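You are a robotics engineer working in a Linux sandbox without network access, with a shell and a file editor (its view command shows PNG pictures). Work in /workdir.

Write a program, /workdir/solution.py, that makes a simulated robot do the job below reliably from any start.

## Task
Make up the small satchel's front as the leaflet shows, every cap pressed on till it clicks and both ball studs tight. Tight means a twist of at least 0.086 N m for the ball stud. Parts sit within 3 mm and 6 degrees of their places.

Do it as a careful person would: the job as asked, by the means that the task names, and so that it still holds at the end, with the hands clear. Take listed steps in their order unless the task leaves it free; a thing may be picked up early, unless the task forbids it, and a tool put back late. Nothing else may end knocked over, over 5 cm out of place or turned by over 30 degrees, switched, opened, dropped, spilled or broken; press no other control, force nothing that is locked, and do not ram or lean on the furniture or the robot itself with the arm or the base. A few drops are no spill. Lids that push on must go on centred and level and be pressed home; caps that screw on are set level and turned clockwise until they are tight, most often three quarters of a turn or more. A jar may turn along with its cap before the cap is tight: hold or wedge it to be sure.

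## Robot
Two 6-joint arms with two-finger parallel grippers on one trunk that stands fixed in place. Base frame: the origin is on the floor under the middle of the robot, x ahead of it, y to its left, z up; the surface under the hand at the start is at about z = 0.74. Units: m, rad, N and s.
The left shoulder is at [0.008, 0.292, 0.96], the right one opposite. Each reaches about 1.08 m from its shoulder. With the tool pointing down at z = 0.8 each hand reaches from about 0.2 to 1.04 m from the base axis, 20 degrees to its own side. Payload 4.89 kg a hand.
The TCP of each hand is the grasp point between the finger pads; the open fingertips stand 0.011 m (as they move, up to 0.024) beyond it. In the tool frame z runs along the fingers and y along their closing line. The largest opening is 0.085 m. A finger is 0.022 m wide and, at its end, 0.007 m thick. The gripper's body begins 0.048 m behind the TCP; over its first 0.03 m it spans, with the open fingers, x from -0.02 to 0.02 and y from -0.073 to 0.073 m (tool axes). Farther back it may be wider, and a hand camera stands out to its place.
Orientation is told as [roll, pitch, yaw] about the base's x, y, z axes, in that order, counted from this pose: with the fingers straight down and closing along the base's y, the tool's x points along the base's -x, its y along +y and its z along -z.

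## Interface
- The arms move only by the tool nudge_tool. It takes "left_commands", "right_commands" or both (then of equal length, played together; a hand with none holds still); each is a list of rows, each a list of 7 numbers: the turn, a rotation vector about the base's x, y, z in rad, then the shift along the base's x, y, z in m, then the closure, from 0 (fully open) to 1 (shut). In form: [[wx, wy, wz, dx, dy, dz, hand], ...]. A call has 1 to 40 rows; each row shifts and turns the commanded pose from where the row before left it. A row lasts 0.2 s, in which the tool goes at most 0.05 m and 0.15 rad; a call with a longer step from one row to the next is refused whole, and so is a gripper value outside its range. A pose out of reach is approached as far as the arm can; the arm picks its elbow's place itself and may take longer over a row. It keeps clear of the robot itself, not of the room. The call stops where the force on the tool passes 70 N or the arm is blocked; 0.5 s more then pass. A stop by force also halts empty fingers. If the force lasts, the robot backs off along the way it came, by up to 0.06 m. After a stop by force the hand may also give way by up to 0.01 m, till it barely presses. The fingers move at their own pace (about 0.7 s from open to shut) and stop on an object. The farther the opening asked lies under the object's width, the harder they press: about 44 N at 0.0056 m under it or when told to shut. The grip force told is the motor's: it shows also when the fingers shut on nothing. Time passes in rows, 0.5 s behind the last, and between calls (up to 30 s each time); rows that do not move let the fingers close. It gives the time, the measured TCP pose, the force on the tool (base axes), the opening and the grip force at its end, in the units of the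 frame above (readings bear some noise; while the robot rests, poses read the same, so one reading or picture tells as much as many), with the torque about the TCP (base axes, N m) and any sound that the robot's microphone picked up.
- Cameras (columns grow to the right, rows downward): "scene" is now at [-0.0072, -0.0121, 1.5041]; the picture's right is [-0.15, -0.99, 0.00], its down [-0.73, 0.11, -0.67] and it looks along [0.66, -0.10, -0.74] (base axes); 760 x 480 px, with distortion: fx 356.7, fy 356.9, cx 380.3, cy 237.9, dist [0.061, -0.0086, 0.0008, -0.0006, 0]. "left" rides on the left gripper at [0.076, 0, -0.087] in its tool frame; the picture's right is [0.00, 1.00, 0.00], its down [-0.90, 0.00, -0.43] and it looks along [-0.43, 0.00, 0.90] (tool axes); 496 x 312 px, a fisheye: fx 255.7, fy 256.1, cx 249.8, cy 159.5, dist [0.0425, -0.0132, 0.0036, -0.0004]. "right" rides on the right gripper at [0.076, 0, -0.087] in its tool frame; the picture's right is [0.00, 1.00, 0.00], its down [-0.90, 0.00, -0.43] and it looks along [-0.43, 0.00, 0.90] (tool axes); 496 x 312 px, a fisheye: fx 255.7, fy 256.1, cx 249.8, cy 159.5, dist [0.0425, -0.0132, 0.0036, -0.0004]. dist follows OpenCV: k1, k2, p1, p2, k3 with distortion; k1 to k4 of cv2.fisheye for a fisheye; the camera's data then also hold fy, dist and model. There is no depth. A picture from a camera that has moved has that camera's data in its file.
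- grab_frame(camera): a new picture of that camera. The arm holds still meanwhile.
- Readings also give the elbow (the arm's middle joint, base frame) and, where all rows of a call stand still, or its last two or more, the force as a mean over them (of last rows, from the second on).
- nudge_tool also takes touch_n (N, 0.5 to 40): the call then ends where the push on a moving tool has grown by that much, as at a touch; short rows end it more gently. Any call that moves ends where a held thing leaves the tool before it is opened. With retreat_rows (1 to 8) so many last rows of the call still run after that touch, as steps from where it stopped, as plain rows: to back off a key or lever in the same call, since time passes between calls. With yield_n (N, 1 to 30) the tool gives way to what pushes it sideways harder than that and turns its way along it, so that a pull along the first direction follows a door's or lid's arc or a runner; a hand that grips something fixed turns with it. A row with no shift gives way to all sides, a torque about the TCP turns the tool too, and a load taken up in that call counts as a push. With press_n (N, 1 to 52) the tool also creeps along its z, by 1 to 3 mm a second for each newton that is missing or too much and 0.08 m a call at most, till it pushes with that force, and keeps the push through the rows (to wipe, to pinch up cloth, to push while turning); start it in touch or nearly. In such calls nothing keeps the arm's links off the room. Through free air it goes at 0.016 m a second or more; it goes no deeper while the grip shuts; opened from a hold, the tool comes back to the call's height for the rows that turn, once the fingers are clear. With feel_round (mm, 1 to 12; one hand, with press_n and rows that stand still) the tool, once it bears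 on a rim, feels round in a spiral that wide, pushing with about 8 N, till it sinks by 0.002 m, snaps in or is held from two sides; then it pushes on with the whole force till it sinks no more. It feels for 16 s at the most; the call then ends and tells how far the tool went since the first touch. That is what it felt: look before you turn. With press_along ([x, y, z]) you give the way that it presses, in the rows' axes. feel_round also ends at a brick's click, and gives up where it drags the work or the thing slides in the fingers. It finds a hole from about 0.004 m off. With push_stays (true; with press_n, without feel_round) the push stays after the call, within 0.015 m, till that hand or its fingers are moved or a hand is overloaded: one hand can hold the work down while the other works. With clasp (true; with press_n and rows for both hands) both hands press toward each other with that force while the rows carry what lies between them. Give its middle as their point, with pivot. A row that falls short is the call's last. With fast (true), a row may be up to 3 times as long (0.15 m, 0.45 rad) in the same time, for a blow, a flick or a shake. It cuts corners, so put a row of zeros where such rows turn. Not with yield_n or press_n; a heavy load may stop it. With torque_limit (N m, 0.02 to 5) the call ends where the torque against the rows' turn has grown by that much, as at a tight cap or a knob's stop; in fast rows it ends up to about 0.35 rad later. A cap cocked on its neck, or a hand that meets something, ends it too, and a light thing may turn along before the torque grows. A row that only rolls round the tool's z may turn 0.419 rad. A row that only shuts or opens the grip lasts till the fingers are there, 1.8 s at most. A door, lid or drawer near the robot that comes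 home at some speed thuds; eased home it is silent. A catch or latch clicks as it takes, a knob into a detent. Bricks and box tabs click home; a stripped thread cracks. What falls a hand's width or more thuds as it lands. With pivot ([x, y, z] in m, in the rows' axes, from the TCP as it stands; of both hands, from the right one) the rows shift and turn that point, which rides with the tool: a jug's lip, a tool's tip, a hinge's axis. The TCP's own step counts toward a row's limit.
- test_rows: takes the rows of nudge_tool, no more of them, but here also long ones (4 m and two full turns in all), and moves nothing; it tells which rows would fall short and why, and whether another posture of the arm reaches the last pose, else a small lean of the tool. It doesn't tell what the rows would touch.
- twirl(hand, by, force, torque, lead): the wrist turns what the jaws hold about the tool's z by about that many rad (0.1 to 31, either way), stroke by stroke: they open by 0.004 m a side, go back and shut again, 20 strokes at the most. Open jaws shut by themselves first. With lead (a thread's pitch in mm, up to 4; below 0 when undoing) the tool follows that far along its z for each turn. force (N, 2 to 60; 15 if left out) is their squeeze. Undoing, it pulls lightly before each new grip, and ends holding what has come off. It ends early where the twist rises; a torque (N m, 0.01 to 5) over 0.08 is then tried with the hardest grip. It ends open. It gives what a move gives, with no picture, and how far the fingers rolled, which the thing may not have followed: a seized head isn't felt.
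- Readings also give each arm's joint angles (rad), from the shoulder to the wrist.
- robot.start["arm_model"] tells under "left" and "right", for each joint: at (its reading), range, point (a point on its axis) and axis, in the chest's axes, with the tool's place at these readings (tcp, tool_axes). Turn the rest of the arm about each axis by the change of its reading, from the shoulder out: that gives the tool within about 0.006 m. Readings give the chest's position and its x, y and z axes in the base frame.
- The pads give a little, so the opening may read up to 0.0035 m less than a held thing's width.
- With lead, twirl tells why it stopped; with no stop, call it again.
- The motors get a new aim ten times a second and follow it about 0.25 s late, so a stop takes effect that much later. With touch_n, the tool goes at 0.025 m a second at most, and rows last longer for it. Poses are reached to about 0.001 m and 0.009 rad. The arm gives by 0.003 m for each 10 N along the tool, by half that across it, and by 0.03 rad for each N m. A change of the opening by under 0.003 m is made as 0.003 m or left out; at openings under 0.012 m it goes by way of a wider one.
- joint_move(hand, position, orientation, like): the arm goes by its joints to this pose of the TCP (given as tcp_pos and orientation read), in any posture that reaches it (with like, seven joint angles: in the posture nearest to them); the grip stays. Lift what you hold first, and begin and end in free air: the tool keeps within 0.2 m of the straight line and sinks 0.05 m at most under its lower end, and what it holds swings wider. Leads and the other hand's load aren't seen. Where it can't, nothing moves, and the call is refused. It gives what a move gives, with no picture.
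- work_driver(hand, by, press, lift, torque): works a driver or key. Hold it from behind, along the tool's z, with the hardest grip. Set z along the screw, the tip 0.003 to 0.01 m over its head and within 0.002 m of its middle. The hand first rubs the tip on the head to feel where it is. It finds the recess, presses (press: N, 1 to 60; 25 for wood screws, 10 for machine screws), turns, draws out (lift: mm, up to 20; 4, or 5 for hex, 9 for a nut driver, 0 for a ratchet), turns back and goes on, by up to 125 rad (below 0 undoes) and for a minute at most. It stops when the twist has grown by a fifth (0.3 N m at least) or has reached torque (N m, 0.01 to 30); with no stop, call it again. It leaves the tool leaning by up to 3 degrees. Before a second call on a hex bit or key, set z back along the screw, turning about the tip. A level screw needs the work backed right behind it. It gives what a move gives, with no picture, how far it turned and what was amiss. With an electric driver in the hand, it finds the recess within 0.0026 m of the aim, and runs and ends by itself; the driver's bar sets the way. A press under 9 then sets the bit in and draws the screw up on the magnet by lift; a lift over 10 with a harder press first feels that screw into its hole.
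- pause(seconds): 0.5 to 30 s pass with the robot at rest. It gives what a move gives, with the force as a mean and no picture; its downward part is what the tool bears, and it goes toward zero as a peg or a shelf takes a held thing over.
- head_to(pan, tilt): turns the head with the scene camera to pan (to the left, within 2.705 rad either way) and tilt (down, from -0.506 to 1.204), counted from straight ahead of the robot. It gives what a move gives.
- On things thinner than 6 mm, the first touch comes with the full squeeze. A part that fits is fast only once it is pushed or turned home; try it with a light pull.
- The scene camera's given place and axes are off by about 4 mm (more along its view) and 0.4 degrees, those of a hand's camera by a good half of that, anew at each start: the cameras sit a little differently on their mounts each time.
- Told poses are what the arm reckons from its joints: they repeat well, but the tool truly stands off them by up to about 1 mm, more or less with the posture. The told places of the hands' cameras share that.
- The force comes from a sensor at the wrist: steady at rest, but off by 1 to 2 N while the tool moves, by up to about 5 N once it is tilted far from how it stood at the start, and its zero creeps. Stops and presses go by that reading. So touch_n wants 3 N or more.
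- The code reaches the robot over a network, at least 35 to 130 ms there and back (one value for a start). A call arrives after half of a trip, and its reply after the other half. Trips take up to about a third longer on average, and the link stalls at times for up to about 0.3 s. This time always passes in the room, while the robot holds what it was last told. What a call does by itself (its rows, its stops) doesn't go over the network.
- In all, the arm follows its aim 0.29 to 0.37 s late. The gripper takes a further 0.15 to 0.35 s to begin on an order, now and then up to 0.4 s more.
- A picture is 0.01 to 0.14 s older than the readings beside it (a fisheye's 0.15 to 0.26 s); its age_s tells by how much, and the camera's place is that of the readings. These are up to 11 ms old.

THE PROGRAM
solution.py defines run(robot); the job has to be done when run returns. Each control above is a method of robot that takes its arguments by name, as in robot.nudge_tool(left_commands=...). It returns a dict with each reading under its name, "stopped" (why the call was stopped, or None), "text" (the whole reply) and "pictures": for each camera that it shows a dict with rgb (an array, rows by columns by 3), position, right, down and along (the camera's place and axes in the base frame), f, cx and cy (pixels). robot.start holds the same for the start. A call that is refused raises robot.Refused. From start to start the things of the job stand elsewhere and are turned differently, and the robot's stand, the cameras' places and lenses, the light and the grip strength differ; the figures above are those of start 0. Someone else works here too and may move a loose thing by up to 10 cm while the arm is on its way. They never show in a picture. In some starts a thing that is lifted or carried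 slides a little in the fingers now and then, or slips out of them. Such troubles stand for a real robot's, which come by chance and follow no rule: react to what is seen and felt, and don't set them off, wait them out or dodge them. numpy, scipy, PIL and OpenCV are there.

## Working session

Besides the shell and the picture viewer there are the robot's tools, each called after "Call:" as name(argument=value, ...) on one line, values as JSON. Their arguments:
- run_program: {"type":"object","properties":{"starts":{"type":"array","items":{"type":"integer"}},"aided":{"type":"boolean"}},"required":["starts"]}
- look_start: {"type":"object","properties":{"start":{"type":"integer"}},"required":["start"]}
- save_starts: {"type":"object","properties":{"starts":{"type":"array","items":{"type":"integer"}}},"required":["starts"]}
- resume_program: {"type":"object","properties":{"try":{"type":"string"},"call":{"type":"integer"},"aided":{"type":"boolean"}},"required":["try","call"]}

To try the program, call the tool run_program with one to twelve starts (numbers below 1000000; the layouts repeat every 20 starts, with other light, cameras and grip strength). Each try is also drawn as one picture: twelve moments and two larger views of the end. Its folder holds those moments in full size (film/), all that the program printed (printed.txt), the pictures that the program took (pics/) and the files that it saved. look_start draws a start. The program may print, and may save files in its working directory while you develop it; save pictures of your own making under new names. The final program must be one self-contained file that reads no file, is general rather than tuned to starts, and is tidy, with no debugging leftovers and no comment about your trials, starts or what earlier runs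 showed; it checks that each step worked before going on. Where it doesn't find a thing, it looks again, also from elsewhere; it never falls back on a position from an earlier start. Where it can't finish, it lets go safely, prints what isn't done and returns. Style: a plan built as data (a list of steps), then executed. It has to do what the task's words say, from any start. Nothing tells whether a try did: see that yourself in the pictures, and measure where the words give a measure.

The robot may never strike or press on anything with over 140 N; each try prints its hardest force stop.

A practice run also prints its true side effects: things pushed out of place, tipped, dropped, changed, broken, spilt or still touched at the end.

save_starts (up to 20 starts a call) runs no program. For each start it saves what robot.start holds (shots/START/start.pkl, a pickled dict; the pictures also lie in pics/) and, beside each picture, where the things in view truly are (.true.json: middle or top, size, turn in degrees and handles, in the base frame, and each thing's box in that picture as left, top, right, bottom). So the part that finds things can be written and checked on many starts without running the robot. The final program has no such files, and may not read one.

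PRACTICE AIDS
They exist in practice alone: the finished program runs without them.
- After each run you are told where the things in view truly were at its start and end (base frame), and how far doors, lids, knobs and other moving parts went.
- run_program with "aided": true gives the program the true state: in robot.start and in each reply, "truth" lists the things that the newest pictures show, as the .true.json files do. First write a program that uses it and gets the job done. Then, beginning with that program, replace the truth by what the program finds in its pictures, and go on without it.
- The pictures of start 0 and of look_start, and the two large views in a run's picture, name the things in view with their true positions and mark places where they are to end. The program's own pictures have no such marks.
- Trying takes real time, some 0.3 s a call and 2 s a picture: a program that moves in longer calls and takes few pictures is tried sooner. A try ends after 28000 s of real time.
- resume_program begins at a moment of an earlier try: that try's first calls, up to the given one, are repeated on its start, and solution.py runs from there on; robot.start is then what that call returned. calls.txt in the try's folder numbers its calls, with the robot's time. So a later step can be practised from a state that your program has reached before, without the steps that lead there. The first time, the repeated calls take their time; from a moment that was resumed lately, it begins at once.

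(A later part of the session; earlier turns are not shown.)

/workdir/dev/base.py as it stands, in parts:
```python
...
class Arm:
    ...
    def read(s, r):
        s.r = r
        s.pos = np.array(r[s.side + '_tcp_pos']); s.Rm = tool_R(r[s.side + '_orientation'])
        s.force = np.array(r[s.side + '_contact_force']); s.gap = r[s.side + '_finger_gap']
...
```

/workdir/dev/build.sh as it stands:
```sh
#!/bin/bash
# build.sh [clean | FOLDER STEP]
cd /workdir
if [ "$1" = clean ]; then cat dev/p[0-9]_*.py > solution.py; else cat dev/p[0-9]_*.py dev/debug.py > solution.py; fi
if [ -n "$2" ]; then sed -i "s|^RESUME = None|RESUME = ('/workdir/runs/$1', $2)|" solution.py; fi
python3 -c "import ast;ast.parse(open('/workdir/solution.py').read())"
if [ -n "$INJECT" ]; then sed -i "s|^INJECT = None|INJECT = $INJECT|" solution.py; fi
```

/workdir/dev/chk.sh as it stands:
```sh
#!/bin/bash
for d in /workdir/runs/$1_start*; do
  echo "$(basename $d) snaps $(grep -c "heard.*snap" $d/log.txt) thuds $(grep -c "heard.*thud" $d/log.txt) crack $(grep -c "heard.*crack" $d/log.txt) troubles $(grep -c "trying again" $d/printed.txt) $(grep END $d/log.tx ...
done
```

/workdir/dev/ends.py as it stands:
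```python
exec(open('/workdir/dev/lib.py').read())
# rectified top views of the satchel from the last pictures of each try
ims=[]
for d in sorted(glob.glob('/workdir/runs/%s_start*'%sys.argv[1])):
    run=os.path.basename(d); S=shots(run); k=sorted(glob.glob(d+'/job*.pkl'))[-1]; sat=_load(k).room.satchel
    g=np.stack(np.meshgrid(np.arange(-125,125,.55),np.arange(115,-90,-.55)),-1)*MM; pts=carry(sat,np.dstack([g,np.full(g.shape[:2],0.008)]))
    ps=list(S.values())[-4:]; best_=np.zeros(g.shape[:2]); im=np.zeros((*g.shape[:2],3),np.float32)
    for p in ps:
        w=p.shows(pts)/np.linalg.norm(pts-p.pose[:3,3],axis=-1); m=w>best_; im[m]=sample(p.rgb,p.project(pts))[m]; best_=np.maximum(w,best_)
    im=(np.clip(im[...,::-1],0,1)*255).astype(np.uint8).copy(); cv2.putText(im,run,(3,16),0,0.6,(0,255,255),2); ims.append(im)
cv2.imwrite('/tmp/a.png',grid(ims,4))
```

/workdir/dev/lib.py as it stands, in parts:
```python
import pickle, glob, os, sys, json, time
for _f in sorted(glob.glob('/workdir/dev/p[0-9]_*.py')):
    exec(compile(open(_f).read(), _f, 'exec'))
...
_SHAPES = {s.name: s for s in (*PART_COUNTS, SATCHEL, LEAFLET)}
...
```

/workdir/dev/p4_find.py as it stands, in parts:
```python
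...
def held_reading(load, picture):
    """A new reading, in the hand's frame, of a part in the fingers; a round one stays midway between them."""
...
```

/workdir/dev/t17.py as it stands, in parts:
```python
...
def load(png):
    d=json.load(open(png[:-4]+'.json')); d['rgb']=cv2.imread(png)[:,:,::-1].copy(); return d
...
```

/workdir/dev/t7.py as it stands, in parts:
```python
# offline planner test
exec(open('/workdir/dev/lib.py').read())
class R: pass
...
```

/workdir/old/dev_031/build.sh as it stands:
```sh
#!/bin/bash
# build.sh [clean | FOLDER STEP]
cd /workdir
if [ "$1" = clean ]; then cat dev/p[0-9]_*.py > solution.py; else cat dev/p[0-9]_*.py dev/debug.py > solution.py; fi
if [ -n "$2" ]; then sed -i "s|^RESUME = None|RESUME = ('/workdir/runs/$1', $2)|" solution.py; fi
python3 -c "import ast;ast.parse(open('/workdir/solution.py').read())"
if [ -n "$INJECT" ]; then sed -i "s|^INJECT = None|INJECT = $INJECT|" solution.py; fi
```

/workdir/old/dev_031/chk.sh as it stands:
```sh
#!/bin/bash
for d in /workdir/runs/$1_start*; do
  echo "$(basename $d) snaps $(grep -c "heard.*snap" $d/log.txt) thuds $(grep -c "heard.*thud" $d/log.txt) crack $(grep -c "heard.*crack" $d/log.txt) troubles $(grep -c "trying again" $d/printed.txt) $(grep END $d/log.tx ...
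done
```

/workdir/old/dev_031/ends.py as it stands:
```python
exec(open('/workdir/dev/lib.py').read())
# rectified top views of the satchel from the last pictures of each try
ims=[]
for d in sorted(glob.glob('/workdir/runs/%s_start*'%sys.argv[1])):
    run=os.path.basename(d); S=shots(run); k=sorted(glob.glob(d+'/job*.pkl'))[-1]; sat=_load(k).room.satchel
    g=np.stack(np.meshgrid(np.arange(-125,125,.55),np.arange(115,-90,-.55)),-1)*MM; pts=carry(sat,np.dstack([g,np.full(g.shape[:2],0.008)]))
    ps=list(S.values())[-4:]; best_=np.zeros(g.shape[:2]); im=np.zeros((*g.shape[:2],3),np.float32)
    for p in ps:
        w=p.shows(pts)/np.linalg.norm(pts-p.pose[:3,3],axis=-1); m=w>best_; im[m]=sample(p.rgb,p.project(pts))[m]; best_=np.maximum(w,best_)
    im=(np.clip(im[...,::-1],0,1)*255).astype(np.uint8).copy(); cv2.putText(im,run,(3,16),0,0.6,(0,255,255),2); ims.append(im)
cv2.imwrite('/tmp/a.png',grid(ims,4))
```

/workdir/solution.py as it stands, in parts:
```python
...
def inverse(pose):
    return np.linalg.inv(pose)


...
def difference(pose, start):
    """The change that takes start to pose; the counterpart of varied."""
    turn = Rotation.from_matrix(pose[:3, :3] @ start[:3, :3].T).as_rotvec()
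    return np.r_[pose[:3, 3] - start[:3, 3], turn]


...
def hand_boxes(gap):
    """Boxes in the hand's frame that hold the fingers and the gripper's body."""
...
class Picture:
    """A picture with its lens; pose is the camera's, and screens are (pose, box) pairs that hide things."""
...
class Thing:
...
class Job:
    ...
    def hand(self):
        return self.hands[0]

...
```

```bash
cd /workdir; export OMP_NUM_THREADS=1 OPENBLAS_NUM_THREADS=1; ls dev/room*; sed "s#/workdir/dev/p\[0-9\]#/workdir/old/dev_031/p[0-9]#" dev/lib.py > /tmp/lib_old.py; sed "s#/workdir/dev/lib.py#/tmp/lib_old.py#" dev/t7.py > /tmp/t7_old.py; (python3 /tmp/t7_old.py 20 21 22 23 24 25 26 27 28 29 31 33 36 37 39 > /tmp/o.txt & python3 dev/t7.py 31 33 36 37 39 > /tmp/n.txt; wait); cut -c1-260 /tmp/o.txt; echo; cut -c1-260 /tmp/n.txt
```

```text
dev/room20.pkl
dev/room21.pkl
dev/room22.pkl
dev/room23.pkl
dev/room24.pkl
dev/room25.pkl
dev/room26.pkl
dev/room27.pkl
dev/room28.pkl
dev/room29.pkl
dev/room31.pkl
dev/room33.pkl
dev/room36.pkl
dev/room37.pkl
dev/room39.pkl
20 20s ring r c7.0 l-30 y-14>3 | ballS r c29.4 l0 y45>-0 STAGE(t0 part 90 drop 0) | ballS r c13.8 l38 y-0>0 STAGE(t52 part 0 drop 0)
21 22s nose r c5.4 l20 y45>3 | rive r c4.5 l28 y90>3 | ballS r c13.6 l-15 y-87>75 STAGE(t75 part 0 drop 0) | ballS r c15.1 l-30 y-87>75 STAGE(t60 part 0 drop 0)
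22 13s ballS r c29.8 l0 y-10>-0 STAGE(t0 part 90 drop 0) | ballS r c12.1 l-15 y-90>75 STAGE(t75 part 0 drop 0)
23 27s ball r c12.0 l-6 y-60>-0 STAGE(t6 part 0 drop 0)
24 11s 
25 18s ballS r c27.7 l0 y-63>-0 STAGE(t0 part 90 drop 0) | ballS r c12.1 l-15 y-90>75 STAGE(t75 part 0 drop 0)
26 13s ballS r c14.0 l38 y23>30 STAGE(t52 part 0 drop 0)
27 33s nose r c5.4 l20 y45>-0 | ball r c12.0 l6 y45>-0 STAGE(t6 part 0 drop 0) | ballS r c28.5 l0 y77>-0 STAGE(t0 part 90 drop 0) | ballS r c12.1 l-15 y90>75 STAGE(t75 part 0 drop 0)
28 14s 
29 30s nose r c5.4 l-20 y-45>-3 | ball r c11.9 l-6 y-30>-0 STAGE(t6 part 0 drop 0) | ballS r c29.9 l0 y-63>-0 STAGE(t0 part 90 drop 0) | ballS r c13.8 l38 y-0>0 STAGE(t52 part 0 drop 0)
31 32s nose r c5.4 l-20 y-45>-6 | ballS r c27.8 l0 y-19>-0 STAGE(t0 part 90 drop 0) | ballS r c11.8 l-15 y-0>90 STAGE(t75 part 0 drop 0) | ballS r c30.3 l0 y-86>-0 STAGE(t0 part 90 drop 0) | ballS r c11.8 l-15 y-0>90 STAGE(t75 part 0 drop 0)
33 27s ballS r c14.9 l-30 y35>75 STAGE(t60 part 0 drop 0) | ballS r c26.8 l0 y34>-0 STAGE(t0 part 90 drop 0) | ballS r c12.1 l-15 y90>90 STAGE(t75 part 0 drop 0)
36 20s ring r c5.3 l0 y11>-4 | ballS r c30.3 l-30 y-35>0 STAGE(t30 part 90 drop 0) | ballS r c13.8 l38 y0>-0 STAGE(t52 part 0 drop 0)
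37 20s ring l c6.5 l-30 y-4>2 | ballS r c12.0 l-15 y-53>90 STAGE(t75 part 0 drop 0) | ballS r c15.5 l38 y61>-0 STAGE(t52 part 0 drop 0)
39 22s ring l c5.4 l-15 y9>8 | ballS r c28.5 l0 y-77>-0 STAGE(t0 part 90 drop 0) | ballS r c12.1 l-15 y-90>90 STAGE(t75 part 0 drop 0)

31 41s nose r c5.4 l-20 y-45>-6 | ballS r c27.8 l0 y-19>-0 STAGE(t0 part 90 drop 0) | ballS r c11.8 l-15 y-0>90 STAGE(t75 part 0 drop 0) | ballS r c29.9 l0 y-86>-0 STAGE(t0 part 90 drop 0) | ballS r c11.8 l-15 y-0>90 STAGE(t75 part 0 drop 0)
33 34s ballS r c14.9 l-30 y35>75 STAGE(t60 part 0 drop 0) | ballS r c26.8 l0 y34>-0 STAGE(t0 part 90 drop 0) | ballS r c12.1 l-15 y90>90 STAGE(t75 part 0 drop 0)
36 25s ring r c5.3 l0 y11>-4 | ballS r c30.3 l-30 y-35>0 STAGE(t30 part 90 drop 0) | ballS r c13.8 l38 y0>-0 STAGE(t52 part 0 drop 0)
37 19s ring l c6.5 l-30 y-4>2 | ballS r c12.0 l-15 y-53>90 STAGE(t75 part 0 drop 0) | ballS r c15.5 l38 y61>-0 STAGE(t52 part 0 drop 0)
39 28s ring l c5.4 l-15 y9>8 | ballS r c28.5 l0 y-77>-0 STAGE(t0 part 90 drop 0) | ballS r c12.1 l-15 y-90>90 STAGE(t75 part 0 drop 0)
```

```bash
cd /workdir; export OMP_NUM_THREADS=1 OPENBLAS_NUM_THREADS=1; cat > /tmp/t.py <<'P'
exec(open('/workdir/dev/lib.py').read())
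C=pickle.load(open('/tmp/held.pkl','rb')); R={}
def pic(s):
    p=Picture(s['data'],s['gains']); p.pose=s['pose']; p.hand=s['hand']; p.screens=[(p.hand,b) for b in hand_boxes(s['gap'])]; return p
for c in C[int(sys.argv[1])::2]:
    shape=_SHAPES[c['shape']]; p=pic(c['shot']); load=Thing(shape,inverse(p.hand)@c['pose']); r=held_reading(load,p)
    d=difference(p.hand@r.pose,c['pose'])*1e3; dx=(r.pose[0,3]-load.pose[0,3])*1e3
    R.setdefault(c['shape'],[]).append((r.score,np.abs(d-c['d'])[:2].max()))
    if r.score<0.3 or isinstance(shape,Turned) and abs(dx)>1.3: print(c['run'],c['n'],c['shape'],'feel',c['feel'],'s %.2f dx %.1f'%(r.score,dx))
for k,v in R.items(): v=np.array(v); print(k,len(v),'score',np.percentile(v[:,0],[0,10,50]),'diff to old',np.percentile(v[:,1],[50,90,100]))
P
(python3 /tmp/t.py 0 & python3 /tmp/t.py 1; wait) | sort; dev/build.sh clean; python3 -m pyflakes solution.py 2>&1 | head; dev/build.sh
```

```text
029_start47 99 ball stud feel 12.1 s 0.30 dx -7.2
029_start49 79 ball stud feel 4.5 s 0.35 dx -1.6
029_start56 57 ring tab feel nan s 0.10 dx 1.1
030_start62 133 ball stud feel 12.0 s 0.27 dx -0.0
030_start62 73 rivet cap feel nan s 0.00 dx -0.2
030_start65 82 silver concho feel 1.5 s 0.49 dx 2.5
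ball stud 24 score [0.27 0.48 0.57] diff to old [0.15 0.33 1.11]
ball stud 25 score [0.3  0.42 0.54] diff to old [0.13 0.55 6.1 ]
cat badge 12 score [0.49 0.54 0.65] diff to old [0.04 0.06 0.07]
cat badge 17 score [0.36 0.52 0.62] diff to old [0.04 0.05 0.06]
closing strap 24 score [0.44 0.46 0.57] diff to old [0.03 0.05 0.07]
closing strap 24 score [0.47 0.51 0.61] diff to old [0.04 0.04 0.05]
eye cap 24 score [0.42 0.5  0.66] diff to old [0.08 0.22 0.59]
eye cap 24 score [0.5  0.54 0.66] diff to old [0.09 0.16 0.29]
flap panel 10 score [0.7  0.72 0.78] diff to old [0.02 0.04 0.05]
flap panel 13 score [0.73 0.74 0.78] diff to old [0.03 0.09 0.36]
nose cap 15 score [0.38 0.42 0.67] diff to old [0.08 0.21 0.25]
nose cap 9 score [0.46 0.61 0.74] diff to old [0.08 0.19 0.22]
pocket panel 10 score [0.68 0.69 0.77] diff to old [0.04 0.06 0.07]
pocket panel 14 score [0.67 0.69 0.79] diff to old [0.03 0.05 0.05]
ring tab 24 score [0.1  0.39 0.5 ] diff to old [0.04 0.07 0.9 ]
ring tab 25 score [0.34 0.4  0.53] diff to old [0.04 0.11 4.03]
rivet cap 73 score [0.   0.42 0.61] diff to old [0.08 0.22 1.72]
rivet cap 73 score [0.32 0.4  0.59] diff to old [0.09 0.2  1.26]
silver concho 23 score [0.49 0.59 0.73] diff to old [0.07 0.14 0.34]
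silver concho 23 score [0.56 0.59 0.72] diff to old [0.06 0.11 0.19]
python3.13: No module named pyflakes
```

Call:
run_program(starts=[70,71,72,73,74,75,76,77,78,79,80,81])

```text
start 70: the program ran to its end; ended at 1071 s after 441 calls; force stops 0; side effects: none; picture: runs/032_start70/film.png
truly, at the start (base frame, m): small satchel middle [0.653, -0.038, 0.77], turned -91.0 degrees; pocket panel middle [0.558, 0.238, 0.759], turned -83.0 degrees; flap panel middle [0.648, 0.248, 0.759], turned -83.0 degrees; cat badge middle [0.749, 0.26, 0.759], turned -83.0 degrees; closing strap middle [0.717, -0.22, 0.759], turned -103.0 degrees; ring tab middle [0.743, 0.338, 0.759], turned -83.0 degrees; silver concho middle [0.737, -0.324, 0.757], turned -103.0 degrees; closing strap middle [0.706, -0.268, 0.759], turned -103.0 degrees; ring tab middle [0.761, 0.183, 0.759], turned -83.0 degrees; silver concho middle [0.727, -0.368, 0.757], turned -103.0 degrees; ball stud middle [0.781, -0.334, 0.768], turned -103.0 degrees; ball stud middle [0.771, -0.378, 0.768], turned -103.0 degrees; rivet cap middle [0.606, -0.294, 0.758], turned -103.0 degrees; rivet cap middle [0.596, -0.337, 0.758], turned -103.0 degrees; rivet cap middle [0.585, -0.381, 0.758], turned -103.0 degrees; rivet cap middle [0.65, -0.304, 0.758], turned -103.0 degrees
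truly, at the end (base frame, m): small satchel middle [0.655, -0.037, 0.77], turned -91.0 degrees; pocket panel middle [0.599, -0.035, 0.784], turned -91.0 degrees; flap panel middle [0.68, -0.037, 0.784], turned -91.0 degrees; cat badge middle [0.681, -0.038, 0.788], turned -91.0 degrees; closing strap middle [0.637, 0.016, 0.788], turned -91.0 degrees; ring tab middle [0.697, -0.127, 0.788], turned -91.0 degrees; silver concho middle [0.593, -0.09, 0.792], turned -105.0 degrees; closing strap middle [0.636, -0.091, 0.788], turned -91.0 degrees; ring tab middle [0.699, 0.051, 0.788], turned -91.0 degrees; silver concho middle [0.595, 0.018, 0.792], turned -134.0 degrees; ball stud middle [0.595, 0.018, 0.807], turned -125.0 degrees; ball stud middle [0.593, -0.09, 0.807], turned -179.0 degrees; rivet cap middle [0.687, 0.052, 0.794], turned -105.0 degrees; rivet cap middle [0.687, 0.017, 0.794], turned -104.0 degrees; rivet cap middle [0.593, -0.125, 0.79], turned -107.0 degrees; rivet cap middle [0.685, -0.091, 0.794], turned -106.0 degrees

start 71: the program ran to its end; ended at 1371 s after 546 calls; force stops 0; side effects: none; picture: runs/032_start71/film.png
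truly, at the start (base frame, m): small satchel middle [0.743, -0.048, 0.77], turned -96.0 degrees; pocket panel middle [0.651, 0.221, 0.759], turned -88.0 degrees; flap panel middle [0.741, 0.225, 0.759], turned -88.0 degrees; cat badge middle [0.844, 0.229, 0.759], turned -88.0 degrees; closing strap middle [0.692, -0.269, 0.759], turned -70.0 degrees; ring tab middle [0.843, 0.307, 0.759], turned -88.0 degrees; silver concho middle [0.765, -0.345, 0.757], turned -70.0 degrees; closing strap middle [0.708, -0.315, 0.759], turned -70.0 degrees; ring tab middle [0.849, 0.151, 0.759], turned -88.0 degrees; silver concho middle [0.78, -0.388, 0.757], turned -70.0 degrees; ball stud middle [0.824, -0.337, 0.756], turned -171.0 degrees; ball stud middle [0.841, -0.368, 0.756], turned 65.0 degrees; rivet cap middle [0.638, -0.391, 0.758], turned -70.0 degrees; rivet cap middle [0.653, -0.433, 0.758], turned -70.0 degrees; rivet cap middle [0.668, -0.475, 0.758], turned -70.0 degrees; rivet cap middle [0.681, -0.376, 0.758], turned -70.0 degrees
truly, at the end (base frame, m): small satchel middle [0.743, -0.048, 0.77], turned -97.0 degrees; pocket panel middle [0.687, -0.043, 0.784], turned -97.0 degrees; flap panel middle [0.767, -0.051, 0.784], turned -97.0 degrees; cat badge middle [0.771, -0.051, 0.788], turned -97.0 degrees; closing strap middle [0.718, -0.1, 0.788], turned -97.0 degrees; ring tab middle [0.776, -0.141, 0.788], turned -96.0 degrees; silver concho middle [0.676, -0.095, 0.792], turned -119.0 degrees; closing strap middle [0.732, 0.007, 0.788], turned -97.0 degrees; ring tab middle [0.796, 0.036, 0.788], turned -97.0 degrees; silver concho middle [0.688, 0.012, 0.792], turned 15.0 degrees; ball stud middle [0.676, -0.095, 0.807], turned 49.0 degrees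; ball stud middle [0.688, 0.012, 0.807], turned 96.0 degrees; rivet cap middle [0.672, -0.13, 0.79], turned -74.0 degrees; rivet cap middle [0.768, -0.106, 0.794], turned -133.0 degrees; rivet cap middle [0.784, 0.036, 0.795], turned -2.0 degrees; rivet cap middle [0.692, 0.047, 0.79], turned -75.0 degrees

start 72: the program ran to its end; ended at 1162 s after 480 calls; force stops 0; side effects: none; picture: runs/032_start72/film.png
truly, at the start (base frame, m): small satchel middle [0.713, -0.054, 0.77], turned -88.0 degrees; pocket panel middle [0.633, 0.208, 0.759], turned -73.0 degrees; flap panel middle [0.719, 0.234, 0.759], turned -73.0 degrees; cat badge middle [0.817, 0.264, 0.759], turned -73.0 degrees; closing strap middle [0.796, -0.23, 0.759], turned -93.0 degrees; ring tab middle [0.797, 0.339, 0.759], turned -73.0 degrees; silver concho middle [0.834, -0.329, 0.757], turned -93.0 degrees; closing strap middle [0.794, -0.279, 0.759], turned -93.0 degrees; ring tab middle [0.842, 0.19, 0.759], turned -73.0 degrees; silver concho middle [0.832, -0.374, 0.757], turned -93.0 degrees; ball stud middle [0.879, -0.331, 0.768], turned -93.0 degrees; ball stud middle [0.877, -0.376, 0.768], turned -93.0 degrees; rivet cap middle [0.699, -0.322, 0.758], turned -93.0 degrees; rivet cap middle [0.697, -0.366, 0.758], turned -93.0 degrees; rivet cap middle [0.694, -0.411, 0.758], turned -93.0 degrees; rivet cap middle [0.744, -0.324, 0.758], turned -93.0 degrees
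truly, at the end (base frame, m): small satchel middle [0.713, -0.055, 0.77], turned -88.0 degrees; pocket panel middle [0.657, -0.057, 0.784], turned -88.0 degrees; flap panel middle [0.738, -0.053, 0.784], turned -88.0 degrees; cat badge middle [0.74, -0.053, 0.788], turned -88.0 degrees; closing strap middle [0.693, -0.001, 0.788], turned -88.0 degrees; ring tab middle [0.76, -0.142, 0.788], turned -87.0 degrees; silver concho middle [0.654, -0.111, 0.792], turned -92.0 degrees; closing strap middle [0.697, -0.109, 0.788], turned -88.0 degrees; ring tab middle [0.753, 0.036, 0.788], turned -88.0 degrees; silver concho middle [0.651, -0.003, 0.792], turned -136.0 degrees; ball stud middle [0.65, -0.003, 0.807], turned -105.0 degrees; ball stud middle [0.654, -0.111, 0.807], turned -106.0 degrees; rivet cap middle [0.656, -0.146, 0.79], turned -92.0 degrees; rivet cap middle [0.746, -0.107, 0.794], turned -92.0 degrees; rivet cap middle [0.748, -0.142, 0.794], turned -154.0 degrees; rivet cap middle [0.649, 0.032, 0.79], turned -91.0 degrees
the rivet cap is not in the fingers as it was; trying again

start 73: the program ran to its end; ended at 1254 s after 512 calls; force stops 0; side effects: none; picture: runs/032_start73/film.png
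truly, at the start (base frame, m): small satchel middle [0.76, -0.036, 0.77], turned 1.0 degrees; pocket panel middle [0.715, 0.213, 0.759], turned -86.0 degrees; flap panel middle [0.805, 0.22, 0.759], turned -86.0 degrees; cat badge middle [0.907, 0.228, 0.759], turned -86.0 degrees; closing strap middle [0.734, -0.244, 0.759], turned -60.0 degrees; ring tab middle [0.903, 0.306, 0.759], turned -86.0 degrees; silver concho middle [0.82, -0.305, 0.757], turned -60.0 degrees; closing strap middle [0.759, -0.286, 0.759], turned -60.0 degrees; ring tab middle [0.915, 0.151, 0.759], turned -86.0 degrees; silver concho middle [0.843, -0.344, 0.757], turned -60.0 degrees; ball stud middle [0.84, -0.272, 0.756], turned 118.0 degrees; ball stud middle [0.864, -0.326, 0.756], turned -155.0 degrees; rivet cap middle [0.704, -0.374, 0.758], turned -60.0 degrees; rivet cap middle [0.726, -0.412, 0.758], turned -60.0 degrees; rivet cap middle [0.749, -0.451, 0.758], turned -60.0 degrees; rivet cap middle [0.743, -0.351, 0.758], turned -60.0 degrees
truly, at the end (base frame, m): small satchel middle [0.759, -0.037, 0.77], turned 1.0 degrees; pocket panel middle [0.76, -0.095, 0.784], turned 1.0 degrees; flap panel middle [0.759, -0.013, 0.784], turned 1.0 degrees; cat badge middle [0.758, -0.01, 0.788], turned 1.0 degrees; closing strap middle [0.814, -0.054, 0.788], turned 1.0 degrees; ring tab middle [0.67, 0.003, 0.788], turned 1.0 degrees; closing strap middle [0.705, -0.057, 0.788], turned 1.0 degrees; ring tab middle [0.847, 0.007, 0.788], turned 2.0 degrees; ball stud middle [0.706, -0.1, 0.807], turned 75.0 degrees; ball stud middle [0.814, -0.098, 0.807], turned 92.0 degrees; rivet cap middle [0.849, -0.097, 0.79], turned -65.0 degrees; rivet cap middle [0.671, -0.1,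 0.79], turned -63.0 degrees; rivet cap middle [0.669, -0.008, 0.794], turned 21.0 degrees; eye cap middle [0.773, -0.004, 0.794], turned -49.0 degrees; eye cap middle [0.743, -0.005, 0.794], turned -155.0 degrees; nose cap middle [0.759, -0.028, 0.794], turned 165.0 degrees

start 74: the program ran to its end; ended at 1301 s after 481 calls; force stops 0; side effects: none; picture: runs/032_start74/film.png
truly, at the start (base frame, m): small satchel middle [0.633, -0.155, 0.77], turned -92.0 degrees; pocket panel middle [0.52, 0.113, 0.759], turned -88.0 degrees; flap panel middle [0.61, 0.115, 0.759], turned -88.0 degrees; cat badge middle [0.712, 0.118, 0.759], turned -88.0 degrees; closing strap middle [0.577, -0.356, 0.759], turned -106.0 degrees; ring tab middle [0.712, 0.196, 0.759], turned -88.0 degrees; silver concho middle [0.592, -0.461, 0.757], turned -106.0 degrees; closing strap middle [0.564, -0.403, 0.759], turned -106.0 degrees; ring tab middle [0.717, 0.04, 0.759], turned -88.0 degrees; silver concho middle [0.58, -0.504, 0.757], turned -106.0 degrees; ball stud middle [0.636, -0.473, 0.768], turned -106.0 degrees; ball stud middle [0.623, -0.516, 0.768], turned -106.0 degrees; rivet cap middle [0.462, -0.424, 0.758], turned -106.0 degrees; rivet cap middle [0.45, -0.467, 0.758], turned -106.0 degrees; rivet cap middle [0.438, -0.51, 0.758], turned -106.0 degrees; rivet cap middle [0.506, -0.436, 0.758], turned -106.0 degrees
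truly, at the end (base frame, m): small satchel middle [0.631, -0.157, 0.77], turned -94.0 degrees; pocket panel middle [0.575, -0.152, 0.784], turned -94.0 degrees; flap panel middle [0.655, -0.158, 0.784], turned -94.0 degrees; cat badge middle [0.658, -0.159, 0.788], turned -94.0 degrees; closing strap middle [0.617, -0.102, 0.788], turned -94.0 degrees; ring tab middle [0.668, -0.248, 0.788], turned -94.0 degrees; silver concho middle [0.574, -0.098, 0.792], turned -141.0 degrees; closing strap middle [0.609, -0.209, 0.788], turned -94.0 degrees; ring tab middle [0.681, -0.07, 0.788], turned -93.0 degrees; silver concho middle [0.567, -0.206, 0.792], turned -116.0 degrees; ball stud middle [0.574, -0.098, 0.807], turned -124.0 degrees; ball stud middle [0.567, -0.206, 0.807], turned -82.0 degrees; rivet cap middle [0.577, -0.063, 0.79], turned -116.0 degrees; rivet cap middle [0.656, -0.248, 0.794], turned -116.0 degrees; rivet cap middle [0.669, -0.07, 0.794], turned -115.0 degrees; rivet cap middle [0.658, -0.213, 0.794], turned -115.0 degrees
the ball stud is not in the fingers as it was; trying again

start 75: the program ran to its end; ended at 1329 s after 509 calls; force stops 0; side effects: none; picture: runs/032_start75/film.png
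truly, at the start (base frame, m): small satchel middle [0.758, -0.042, 0.77], turned -87.0 degrees; pocket panel middle [0.572, 0.253, 0.759], turned -103.0 degrees; flap panel middle [0.659, 0.232, 0.759], turned -103.0 degrees; cat badge middle [0.759, 0.209, 0.759], turned -103.0 degrees; closing strap middle [0.706, -0.237, 0.759], turned -88.0 degrees; ring tab middle [0.779, 0.284, 0.759], turned -103.0 degrees; silver concho middle [0.752, -0.333, 0.757], turned -88.0 degrees; closing strap middle [0.708, -0.286, 0.759], turned -88.0 degrees; ring tab middle [0.743, 0.132, 0.759], turned -103.0 degrees; silver concho middle [0.754, -0.378, 0.757], turned -88.0 degrees; ball stud middle [0.797, -0.331, 0.768], turned -88.0 degrees; ball stud middle [0.799, -0.376, 0.768], turned -88.0 degrees; rivet cap middle [0.618, -0.337, 0.758], turned -88.0 degrees; rivet cap middle [0.619, -0.382, 0.758], turned -88.0 degrees; rivet cap middle [0.621, -0.427, 0.758], turned -88.0 degrees; rivet cap middle [0.663, -0.336, 0.758], turned -88.0 degrees
truly, at the end (base frame, m): small satchel middle [0.759, -0.042, 0.77], turned -88.0 degrees; pocket panel middle [0.703, -0.045, 0.784], turned -88.0 degrees; flap panel middle [0.784, -0.042, 0.784], turned -88.0 degrees; cat badge middle [0.786, -0.042, 0.788], turned -88.0 degrees; closing strap middle [0.743, -0.098, 0.788], turned -88.0 degrees; ring tab middle [0.806, -0.128, 0.788], turned -87.0 degrees; silver concho middle [0.7, -0.099, 0.792], turned -86.0 degrees; closing strap middle [0.738, 0.011, 0.788], turned -88.0 degrees; ring tab middle [0.798, 0.048, 0.788], turned -88.0 degrees; silver concho middle [0.696, 0.009, 0.792], turned -130.0 degrees; ball stud middle [0.7, -0.099, 0.807], turned -112.0 degrees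; ball stud middle [0.696, 0.009, 0.807], turned -109.0 degrees; rivet cap middle [0.702, -0.134, 0.79], turned -86.0 degrees; rivet cap middle [0.694, 0.044, 0.79], turned -85.0 degrees; eye cap middle [0.793, -0.056, 0.794], turned -130.0 degrees; eye cap middle [0.791, -0.026, 0.794], turned -85.0 degrees
a part slipped from the right hand; trying again
a part slipped from the right hand; trying again

start 76: the program ran to its end; ended at 1246 s after 531 calls; force stops 0; side effects: none; picture: runs/032_start76/film.png
truly, at the start (base frame, m): small satchel middle [0.737, -0.153, 0.77], turned -94.0 degrees; pocket panel middle [0.643, 0.105, 0.759], turned -79.0 degrees; flap panel middle [0.731, 0.122, 0.759], turned -79.0 degrees; cat badge middle [0.832, 0.143, 0.759], turned -79.0 degrees; closing strap middle [0.714, -0.366, 0.759], turned -82.0 degrees; ring tab middle [0.819, 0.22, 0.759], turned -79.0 degrees; silver concho middle [0.771, -0.456, 0.757], turned -82.0 degrees; closing strap middle [0.721, -0.414, 0.759], turned -82.0 degrees; ring tab middle [0.85, 0.067, 0.759], turned -79.0 degrees; silver concho middle [0.777, -0.5, 0.757], turned -82.0 degrees; ball stud middle [0.815, -0.449, 0.768], turned -82.0 degrees; ball stud middle [0.798, -0.491, 0.756], turned -134.0 degrees; rivet cap middle [0.637, -0.474, 0.758], turned -82.0 degrees; rivet cap middle [0.643, -0.519, 0.758], turned -82.0 degrees; rivet cap middle [0.649, -0.563, 0.758], turned -82.0 degrees; rivet cap middle [0.681, -0.468, 0.758], turned -82.0 degrees
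truly, at the end (base frame, m): small satchel middle [0.737, -0.152, 0.77], turned -94.0 degrees; pocket panel middle [0.681, -0.15, 0.784], turned -94.0 degrees; flap panel middle [0.761, -0.154, 0.784], turned -94.0 degrees; cat badge middle [0.764, -0.154, 0.788], turned -94.0 degrees; closing strap middle [0.716, -0.205, 0.788], turned -94.0 degrees; ring tab middle [0.773, -0.244, 0.788], turned -94.0 degrees; silver concho middle [0.681, -0.095, 0.792], turned -40.0 degrees; closing strap middle [0.722, -0.098, 0.788], turned -94.0 degrees; ring tab middle [0.786, -0.068, 0.788], turned -97.0 degrees; silver concho middle [0.673, -0.203, 0.792], turned -43.0 degrees; ball stud middle [0.68, -0.094, 0.807], turned -115.0 degrees; ball stud middle [0.672, -0.202, 0.807], turned -178.0 degrees; rivet cap middle [0.762, -0.243, 0.794], turned 20.0 degrees; rivet cap middle [0.67, -0.237, 0.79], turned -81.0 degrees; eye cap middle [0.771, -0.14, 0.794], turned -83.0 degrees; eye cap middle [0.769, -0.17, 0.794], turned 145.0 degrees
a part slipped from the right hand; trying again

start 77: the program ran to its end; ended at 1222 s after 492 calls; force stops 0; side effects: none; picture: runs/032_start77/film.png
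truly, at the start (base frame, m): small satchel middle [0.806, -0.052, 0.77], turned -88.0 degrees; pocket panel middle [0.687, 0.236, 0.759], turned -93.0 degrees; flap panel middle [0.777, 0.231, 0.759], turned -93.0 degrees; cat badge middle [0.879, 0.225, 0.759], turned -93.0 degrees; closing strap middle [0.697, -0.25, 0.759], turned -96.0 degrees; ring tab middle [0.886, 0.303, 0.759], turned -93.0 degrees; silver concho middle [0.73, -0.351, 0.757], turned -96.0 degrees; closing strap middle [0.692, -0.299, 0.759], turned -96.0 degrees; ring tab middle [0.877, 0.147, 0.759], turned -93.0 degrees; silver concho middle [0.726, -0.396, 0.757], turned -96.0 degrees; ball stud middle [0.798, -0.36, 0.756], turned -36.0 degrees; ball stud middle [0.784, -0.42, 0.756], turned 32.0 degrees; rivet cap middle [0.596, -0.338, 0.758], turned -96.0 degrees; rivet cap middle [0.592, -0.383, 0.758], turned -96.0 degrees; rivet cap middle [0.587, -0.427, 0.758], turned -96.0 degrees; rivet cap middle [0.641, -0.342, 0.758], turned -96.0 degrees
truly, at the end (base frame, m): small satchel middle [0.805, -0.052, 0.77], turned -88.0 degrees; pocket panel middle [0.749, -0.054, 0.784], turned -89.0 degrees; flap panel middle [0.829, -0.051, 0.784], turned -88.0 degrees; cat badge middle [0.833, -0.051, 0.788], turned -88.0 degrees; closing strap middle [0.789, -0.106, 0.788], turned -89.0 degrees; ring tab middle [0.85, -0.139, 0.788], turned -88.0 degrees; silver concho middle [0.743, 0.0, 0.792], turned -140.0 degrees; closing strap middle [0.785, 0.002, 0.788], turned -88.0 degrees; ring tab middle [0.847, 0.038, 0.788], turned -88.0 degrees; silver concho middle [0.746, -0.108, 0.792], turned -124.0 degrees; ball stud middle [0.746, -0.108, 0.807], turned -178.0 degrees;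 ball stud middle [0.743, 0.0, 0.807], turned 91.0 degrees; rivet cap middle [0.742, 0.035, 0.79], turned -95.0 degrees; rivet cap middle [0.835, 0.002, 0.794], turned -65.0 degrees; rivet cap middle [0.834, 0.037, 0.794], turned -35.0 degrees; rivet cap middle [0.747, -0.143, 0.79], turned -95.0 degrees

start 78: the program ran to its end; ended at 1168 s after 442 calls; force stops 1, the hardest at 70 N; side effects: none; picture: runs/032_start78/film.png
truly, at the start (base frame, m): small satchel middle [0.605, -0.14, 0.77], turned -10.0 degrees; pocket panel middle [0.489, 0.122, 0.759], turned -92.0 degrees; flap panel middle [0.579, 0.119, 0.759], turned -92.0 degrees; cat badge middle [0.682, 0.116, 0.759], turned -92.0 degrees; closing strap middle [0.65, -0.355, 0.759], turned -78.0 degrees; ring tab middle [0.686, 0.194, 0.759], turned -92.0 degrees; silver concho middle [0.711, -0.441, 0.757], turned -78.0 degrees; closing strap middle [0.659, -0.403, 0.759], turned -78.0 degrees; ring tab middle [0.682, 0.038, 0.759], turned -92.0 degrees; silver concho middle [0.72, -0.485, 0.757], turned -78.0 degrees; ball stud middle [0.756, -0.432, 0.768], turned -78.0 degrees; ball stud middle [0.765, -0.476, 0.768], turned -78.0 degrees; rivet cap middle [0.579, -0.468, 0.758], turned -78.0 degrees; rivet cap middle [0.588, -0.512, 0.758], turned -78.0 degrees; rivet cap middle [0.597, -0.556, 0.758], turned -78.0 degrees; rivet cap middle [0.623, -0.459, 0.758], turned -78.0 degrees
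truly, at the end (base frame, m): small satchel middle [0.604, -0.141, 0.77], turned -10.0 degrees; pocket panel middle [0.595, -0.197, 0.784], turned -10.0 degrees; flap panel middle [0.609, -0.118, 0.784], turned -10.0 degrees; cat badge middle [0.609, -0.114, 0.788], turned -10.0 degrees; closing strap middle [0.548, -0.15, 0.788], turned -10.0 degrees; ring tab middle [0.524, -0.084, 0.788], turned -11.0 degrees; closing strap middle [0.654, -0.17, 0.788], turned -10.0 degrees; ring tab middle [0.699, -0.116, 0.788], turned -10.0 degrees; silver concho middle [0.54, -0.191, 0.792], turned -45.0 degrees; ball stud middle [0.646, -0.211, 0.807], turned -95.0 degrees; ball stud middle [0.54, -0.192, 0.807], turned -91.0 degrees; rivet cap middle [0.556, -0.101, 0.794], turned -71.0 degrees; rivet cap middle [0.662, -0.121, 0.794], turned -70.0 degrees; rivet cap middle [0.522, -0.095, 0.794], turned -61.0 degrees; rivet cap middle [0.505, -0.186, 0.79], turned -64.0 degrees; rivet cap middle [0.697, -0.127, 0.794], turned -61.0 degrees

start 79: the program ran to its end; ended at 1273 s after 544 calls; force stops 0; side effects: none; picture: runs/032_start79/film.png
truly, at the start (base frame, m): small satchel middle [0.758, -0.047, 0.77], turned -83.0 degrees; pocket panel middle [0.633, 0.231, 0.759], turned -82.0 degrees; flap panel middle [0.722, 0.244, 0.759], turned -82.0 degrees; cat badge middle [0.823, 0.258, 0.759], turned -82.0 degrees; closing strap middle [0.787, -0.223, 0.759], turned -86.0 degrees; ring tab middle [0.814, 0.336, 0.759], turned -82.0 degrees; silver concho middle [0.836, -0.317, 0.757], turned -86.0 degrees; closing strap middle [0.79, -0.272, 0.759], turned -86.0 degrees; ring tab middle [0.837, 0.181, 0.759], turned -82.0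 degrees; silver concho middle [0.839, -0.362, 0.757], turned -86.0 degrees; ball stud middle [0.881, -0.315, 0.768], turned -86.0 degrees; ball stud middle [0.89, -0.341, 0.756], turned 104.0 degrees; rivet cap middle [0.701, -0.326, 0.758], turned -86.0 degrees; rivet cap middle [0.704, -0.371, 0.758], turned -86.0 degrees; rivet cap middle [0.707, -0.416, 0.758], turned -86.0 degrees; rivet cap middle [0.746, -0.323, 0.758], turned -86.0 degrees
truly, at the end (base frame, m): small satchel middle [0.759, -0.047, 0.77], turned -82.0 degrees; pocket panel middle [0.703, -0.055, 0.784], turned -82.0 degrees; flap panel middle [0.783, -0.044, 0.784], turned -83.0 degrees; cat badge middle [0.785, -0.044, 0.788], turned -83.0 degrees; closing strap middle [0.748, -0.103, 0.788], turned -82.0 degrees; ring tab middle [0.813, -0.129, 0.788], turned -83.0 degrees; silver concho middle [0.706, -0.109, 0.792], turned -139.0 degrees; closing strap middle [0.733, 0.004, 0.788], turned -82.0 degrees; ring tab middle [0.789, 0.047, 0.788], turned -84.0 degrees; silver concho middle [0.691, -0.001, 0.792], turned -34.0 degrees; ball stud middle [0.691, -0.001, 0.807], turned -46.0 degrees; ball stud middle [0.705, -0.108, 0.807], turned 12.0 degrees; rivet cap middle [0.782, 0.011, 0.794], turned -78.0 degrees; rivet cap middle [0.686, 0.033, 0.79], turned -78.0 degrees; rivet cap middle [0.796, -0.096, 0.794], turned -93.0 degrees; rivet cap middle [0.71, -0.143, 0.79], turned -94.0 degrees
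the ball stud is not in the fingers as it was; trying again

start 80: the program ran to its end; ended at 1154 s after 483 calls; force stops 0; side effects: none; picture: runs/032_start80/film.png
truly, at the start (base frame, m): small satchel middle [0.715, -0.137, 0.77], turned -87.0 degrees; pocket panel middle [0.569, 0.182, 0.759], turned -104.0 degrees; flap panel middle [0.656, 0.16, 0.759], turned -104.0 degrees; cat badge middle [0.756, 0.134, 0.759], turned -104.0 degrees; closing strap middle [0.632, -0.363, 0.759], turned -73.0 degrees; ring tab middle [0.777, 0.209, 0.759], turned -104.0 degrees; silver concho middle [0.703, -0.442, 0.757], turned -73.0 degrees; closing strap middle [0.647, -0.41, 0.759], turned -73.0 degrees; ring tab middle [0.739, 0.058, 0.759], turned -104.0 degrees; silver concho middle [0.716, -0.485, 0.757], turned -73.0 degrees; ball stud middle [0.73, -0.428, 0.756], turned -52.0 degrees; ball stud middle [0.759, -0.472, 0.768], turned -73.0 degrees; rivet cap middle [0.574, -0.483, 0.758], turned -73.0 degrees; rivet cap middle [0.587, -0.526, 0.758], turned -73.0 degrees; rivet cap middle [0.601, -0.569, 0.758], turned -73.0 degrees; rivet cap middle [0.617, -0.469, 0.758], turned -73.0 degrees
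truly, at the end (base frame, m): small satchel middle [0.715, -0.137, 0.77], turned -88.0 degrees; pocket panel middle [0.658, -0.14, 0.784], turned -87.0 degrees; flap panel middle [0.739, -0.135, 0.784], turned -88.0 degrees; cat badge middle [0.742, -0.136, 0.788], turned -88.0 degrees; closing strap middle [0.698, -0.192, 0.788], turned -87.0 degrees; ring tab middle [0.761, -0.224, 0.788], turned -87.0 degrees; silver concho middle [0.656, -0.194, 0.792], turned -85.0 degrees; closing strap middle [0.694, -0.084, 0.788], turned -87.0 degrees; ring tab middle [0.754, -0.046, 0.788], turned -89.0 degrees; silver concho middle [0.651, -0.085, 0.792], turned -40.0 degrees; ball stud middle [0.656, -0.194, 0.807], turned -176.0 degrees; ball stud middle [0.651, -0.086, 0.807], turned -88.0 degrees; rivet cap middle [0.65, -0.051, 0.79], turned -67.0 degrees; rivet cap middle [0.657, -0.229, 0.79], turned -67.0 degrees; eye cap middle [0.747, -0.121, 0.794], turned -67.0 degrees; eye cap middle [0.748, -0.151, 0.794], turned -112.0 degrees

start 81: the program ran to its end; ended at 1278 s after 496 calls; force stops 0; side effects: none; picture: runs/032_start81/film.png
truly, at the start (base frame, m): small satchel middle [0.658, -0.05, 0.77], turned 168.0 degrees; pocket panel middle [0.575, 0.2, 0.759], turned -81.0 degrees; flap panel middle [0.664, 0.214, 0.759], turned -81.0 degrees; cat badge middle [0.765, 0.23, 0.759], turned -81.0 degrees; closing strap middle [0.683, -0.261, 0.759], turned -70.0 degrees; ring tab middle [0.756, 0.308, 0.759], turned -81.0 degrees; silver concho middle [0.757, -0.337, 0.757], turned -70.0 degrees; closing strap middle [0.7, -0.307, 0.759], turned -70.0 degrees; ring tab middle [0.78, 0.154, 0.759], turned -81.0 degrees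; silver concho middle [0.772, -0.379, 0.757], turned -70.0 degrees; ball stud middle [0.809, -0.303, 0.756], turned -3.0 degrees; ball stud middle [0.826, -0.379, 0.756], turned -4.0 degrees; rivet cap middle [0.63, -0.384, 0.758], turned -70.0 degrees; rivet cap middle [0.646, -0.426, 0.758], turned -70.0 degrees; rivet cap middle [0.661, -0.468, 0.758], turned -70.0 degrees; rivet cap middle [0.672, -0.368, 0.758], turned -70.0 degrees
truly, at the end (base frame, m): small satchel middle [0.659, -0.05, 0.77], turned 168.0 degrees; pocket panel middle [0.67, 0.005, 0.784], turned 168.0 degrees; flap panel middle [0.655, -0.074, 0.784], turned 168.0 degrees; cat badge middle [0.653, -0.077, 0.788], turned 168.0 degrees; closing strap middle [0.609, -0.022, 0.788], turned 168.0 degrees; ring tab middle [0.563, -0.074, 0.788], turned 168.0 degrees; silver concho middle [0.619, 0.021, 0.792], turned -64.0 degrees; closing strap middle [0.716, -0.044, 0.788], turned 168.0 degrees; ring tab middle [0.738, -0.111, 0.788], turned 168.0 degrees; ball stud middle [0.724, -0.001, 0.807], turned 79.0 degrees; ball stud middle [0.618, 0.021, 0.807], turned 19.0 degrees; rivet cap middle [0.758, -0.008, 0.79], turned -64.0 degrees; rivet cap middle [0.6, -0.069, 0.794], turned -9.0 degrees; rivet cap middle [0.584, 0.028, 0.79], turned -64.0 degrees; rivet cap middle [0.565, -0.062, 0.794], turned 24.0 degrees; eye cap middle [0.667, -0.085, 0.794], turned -155.0 degrees
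```

```bash
cd /workdir; export OMP_NUM_THREADS=1 OPENBLAS_NUM_THREADS=1; dev/chk.sh 032 2>&1 | cut -c1-200; python3 dev/ends.py 032; grep -n "!!\|force\b.*N\|Traceback" runs/032_*/log.txt | grep -v twirl | cut -c1-240 | head -40
```

```text
032_start70 snaps 9 thuds 0 crack 0 troubles 0  cpu 97 real 2316 | - - - T T - - - T T 
032_start71 snaps 9 thuds 0 crack 0 troubles 0  cpu 143 real 2885 | - - - T T - - - slip0.15 slip0.14 
032_start72 snaps 9 thuds 0 crack 0 troubles 1  cpu 113 real 2418 | - - - T T - - - T T 
032_start73 snaps 9 thuds 0 crack 0 troubles 0  cpu 136 real 2543 | - - - T T - - - T T 
032_start74 snaps 9 thuds 0 crack 0 troubles 1  cpu 101 real 2863 | - - - slip0.14 slip0.15 - - - - slip0.15 slip0.14 
032_start75 snaps 9 thuds 0 crack 0 troubles 2  cpu 193 real 2740 | - - - T T - - - T T 
032_start76 snaps 9 thuds 0 crack 0 troubles 1  cpu 144 real 2493 | - - - T T - - - T T 
032_start77 snaps 9 thuds 0 crack 0 troubles 0  cpu 129 real 2512 | - - - T T - - - T T 
032_start78 snaps 9 thuds 0 crack 0 troubles 0  cpu 101 real 2595 | - - - slip0.14 slip0.15 - - - slip0.15 slip0.14 
032_start79 snaps 9 thuds 0 crack 0 troubles 1  cpu 122 real 2663 | - - - T T - - - T T 
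032_start80 snaps 9 thuds 0 crack 0 troubles 0  cpu 120 real 2261 | - - - T T - - - T T 
032_start81 snaps 9 thuds 0 crack 0 troubles 0  cpu 134 real 2673 | - - - T T - - - T T 
runs/032_start72/log.txt:298:[ 308  569.1 p66]   !! check_load Trouble the rivet cap is not in the fingers as it was
runs/032_start72/log.txt:299:[ 308  569.1 p66]  !! put_on Trouble the rivet cap is not in the fingers as it was
runs/032_start74/log.txt:351:[ 373  682.7 p80]    !! check_load Trouble the ball stud is not in the fingers as it was
runs/032_start74/log.txt:352:[ 373  682.7 p80]   !! refind_satchel Trouble the ball stud is not in the fingers as it was
runs/032_start74/log.txt:353:[ 373  682.7 p80]  !! put_on Trouble the ball stud is not in the fingers as it was
runs/032_start75/log.txt:34:[  35  104.0 p14]  !! put_on Trouble a part slipped from the right hand
runs/032_start75/log.txt:47:[  54  162.6 p21]   !! set_gap Trouble a part slipped from the right hand
runs/032_start75/log.txt:48:[  54  162.6 p21]  !! pick Trouble a part slipped from the right hand
runs/032_start76/log.txt:52:[  60  137.5 p18]   !! feel Trouble a part slipped from the right hand
runs/032_start76/log.txt:53:[  60  137.5 p18]  !! put_on Trouble a part slipped from the right hand
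runs/032_start78/log.txt:67:[  74  167.6 p21]      > nudge_tool [] stopped in row 9 (right hand): the force on the tool passed its limit at 70 N (the readings are from after the stop); the commanded pose is now the me {}
runs/032_start79/log.txt:395:[ 480 1014.5 p91]    !! check_load Trouble the ball stud is not in the fingers as it was
runs/032_start79/log.txt:396:[ 480 1014.5 p91]   !! refind_satchel Trouble the ball stud is not in the fingers as it was
runs/032_start79/log.txt:397:[ 480 1014.5 p91]  !! put_on Trouble the ball stud is not in the fingers as it was
```

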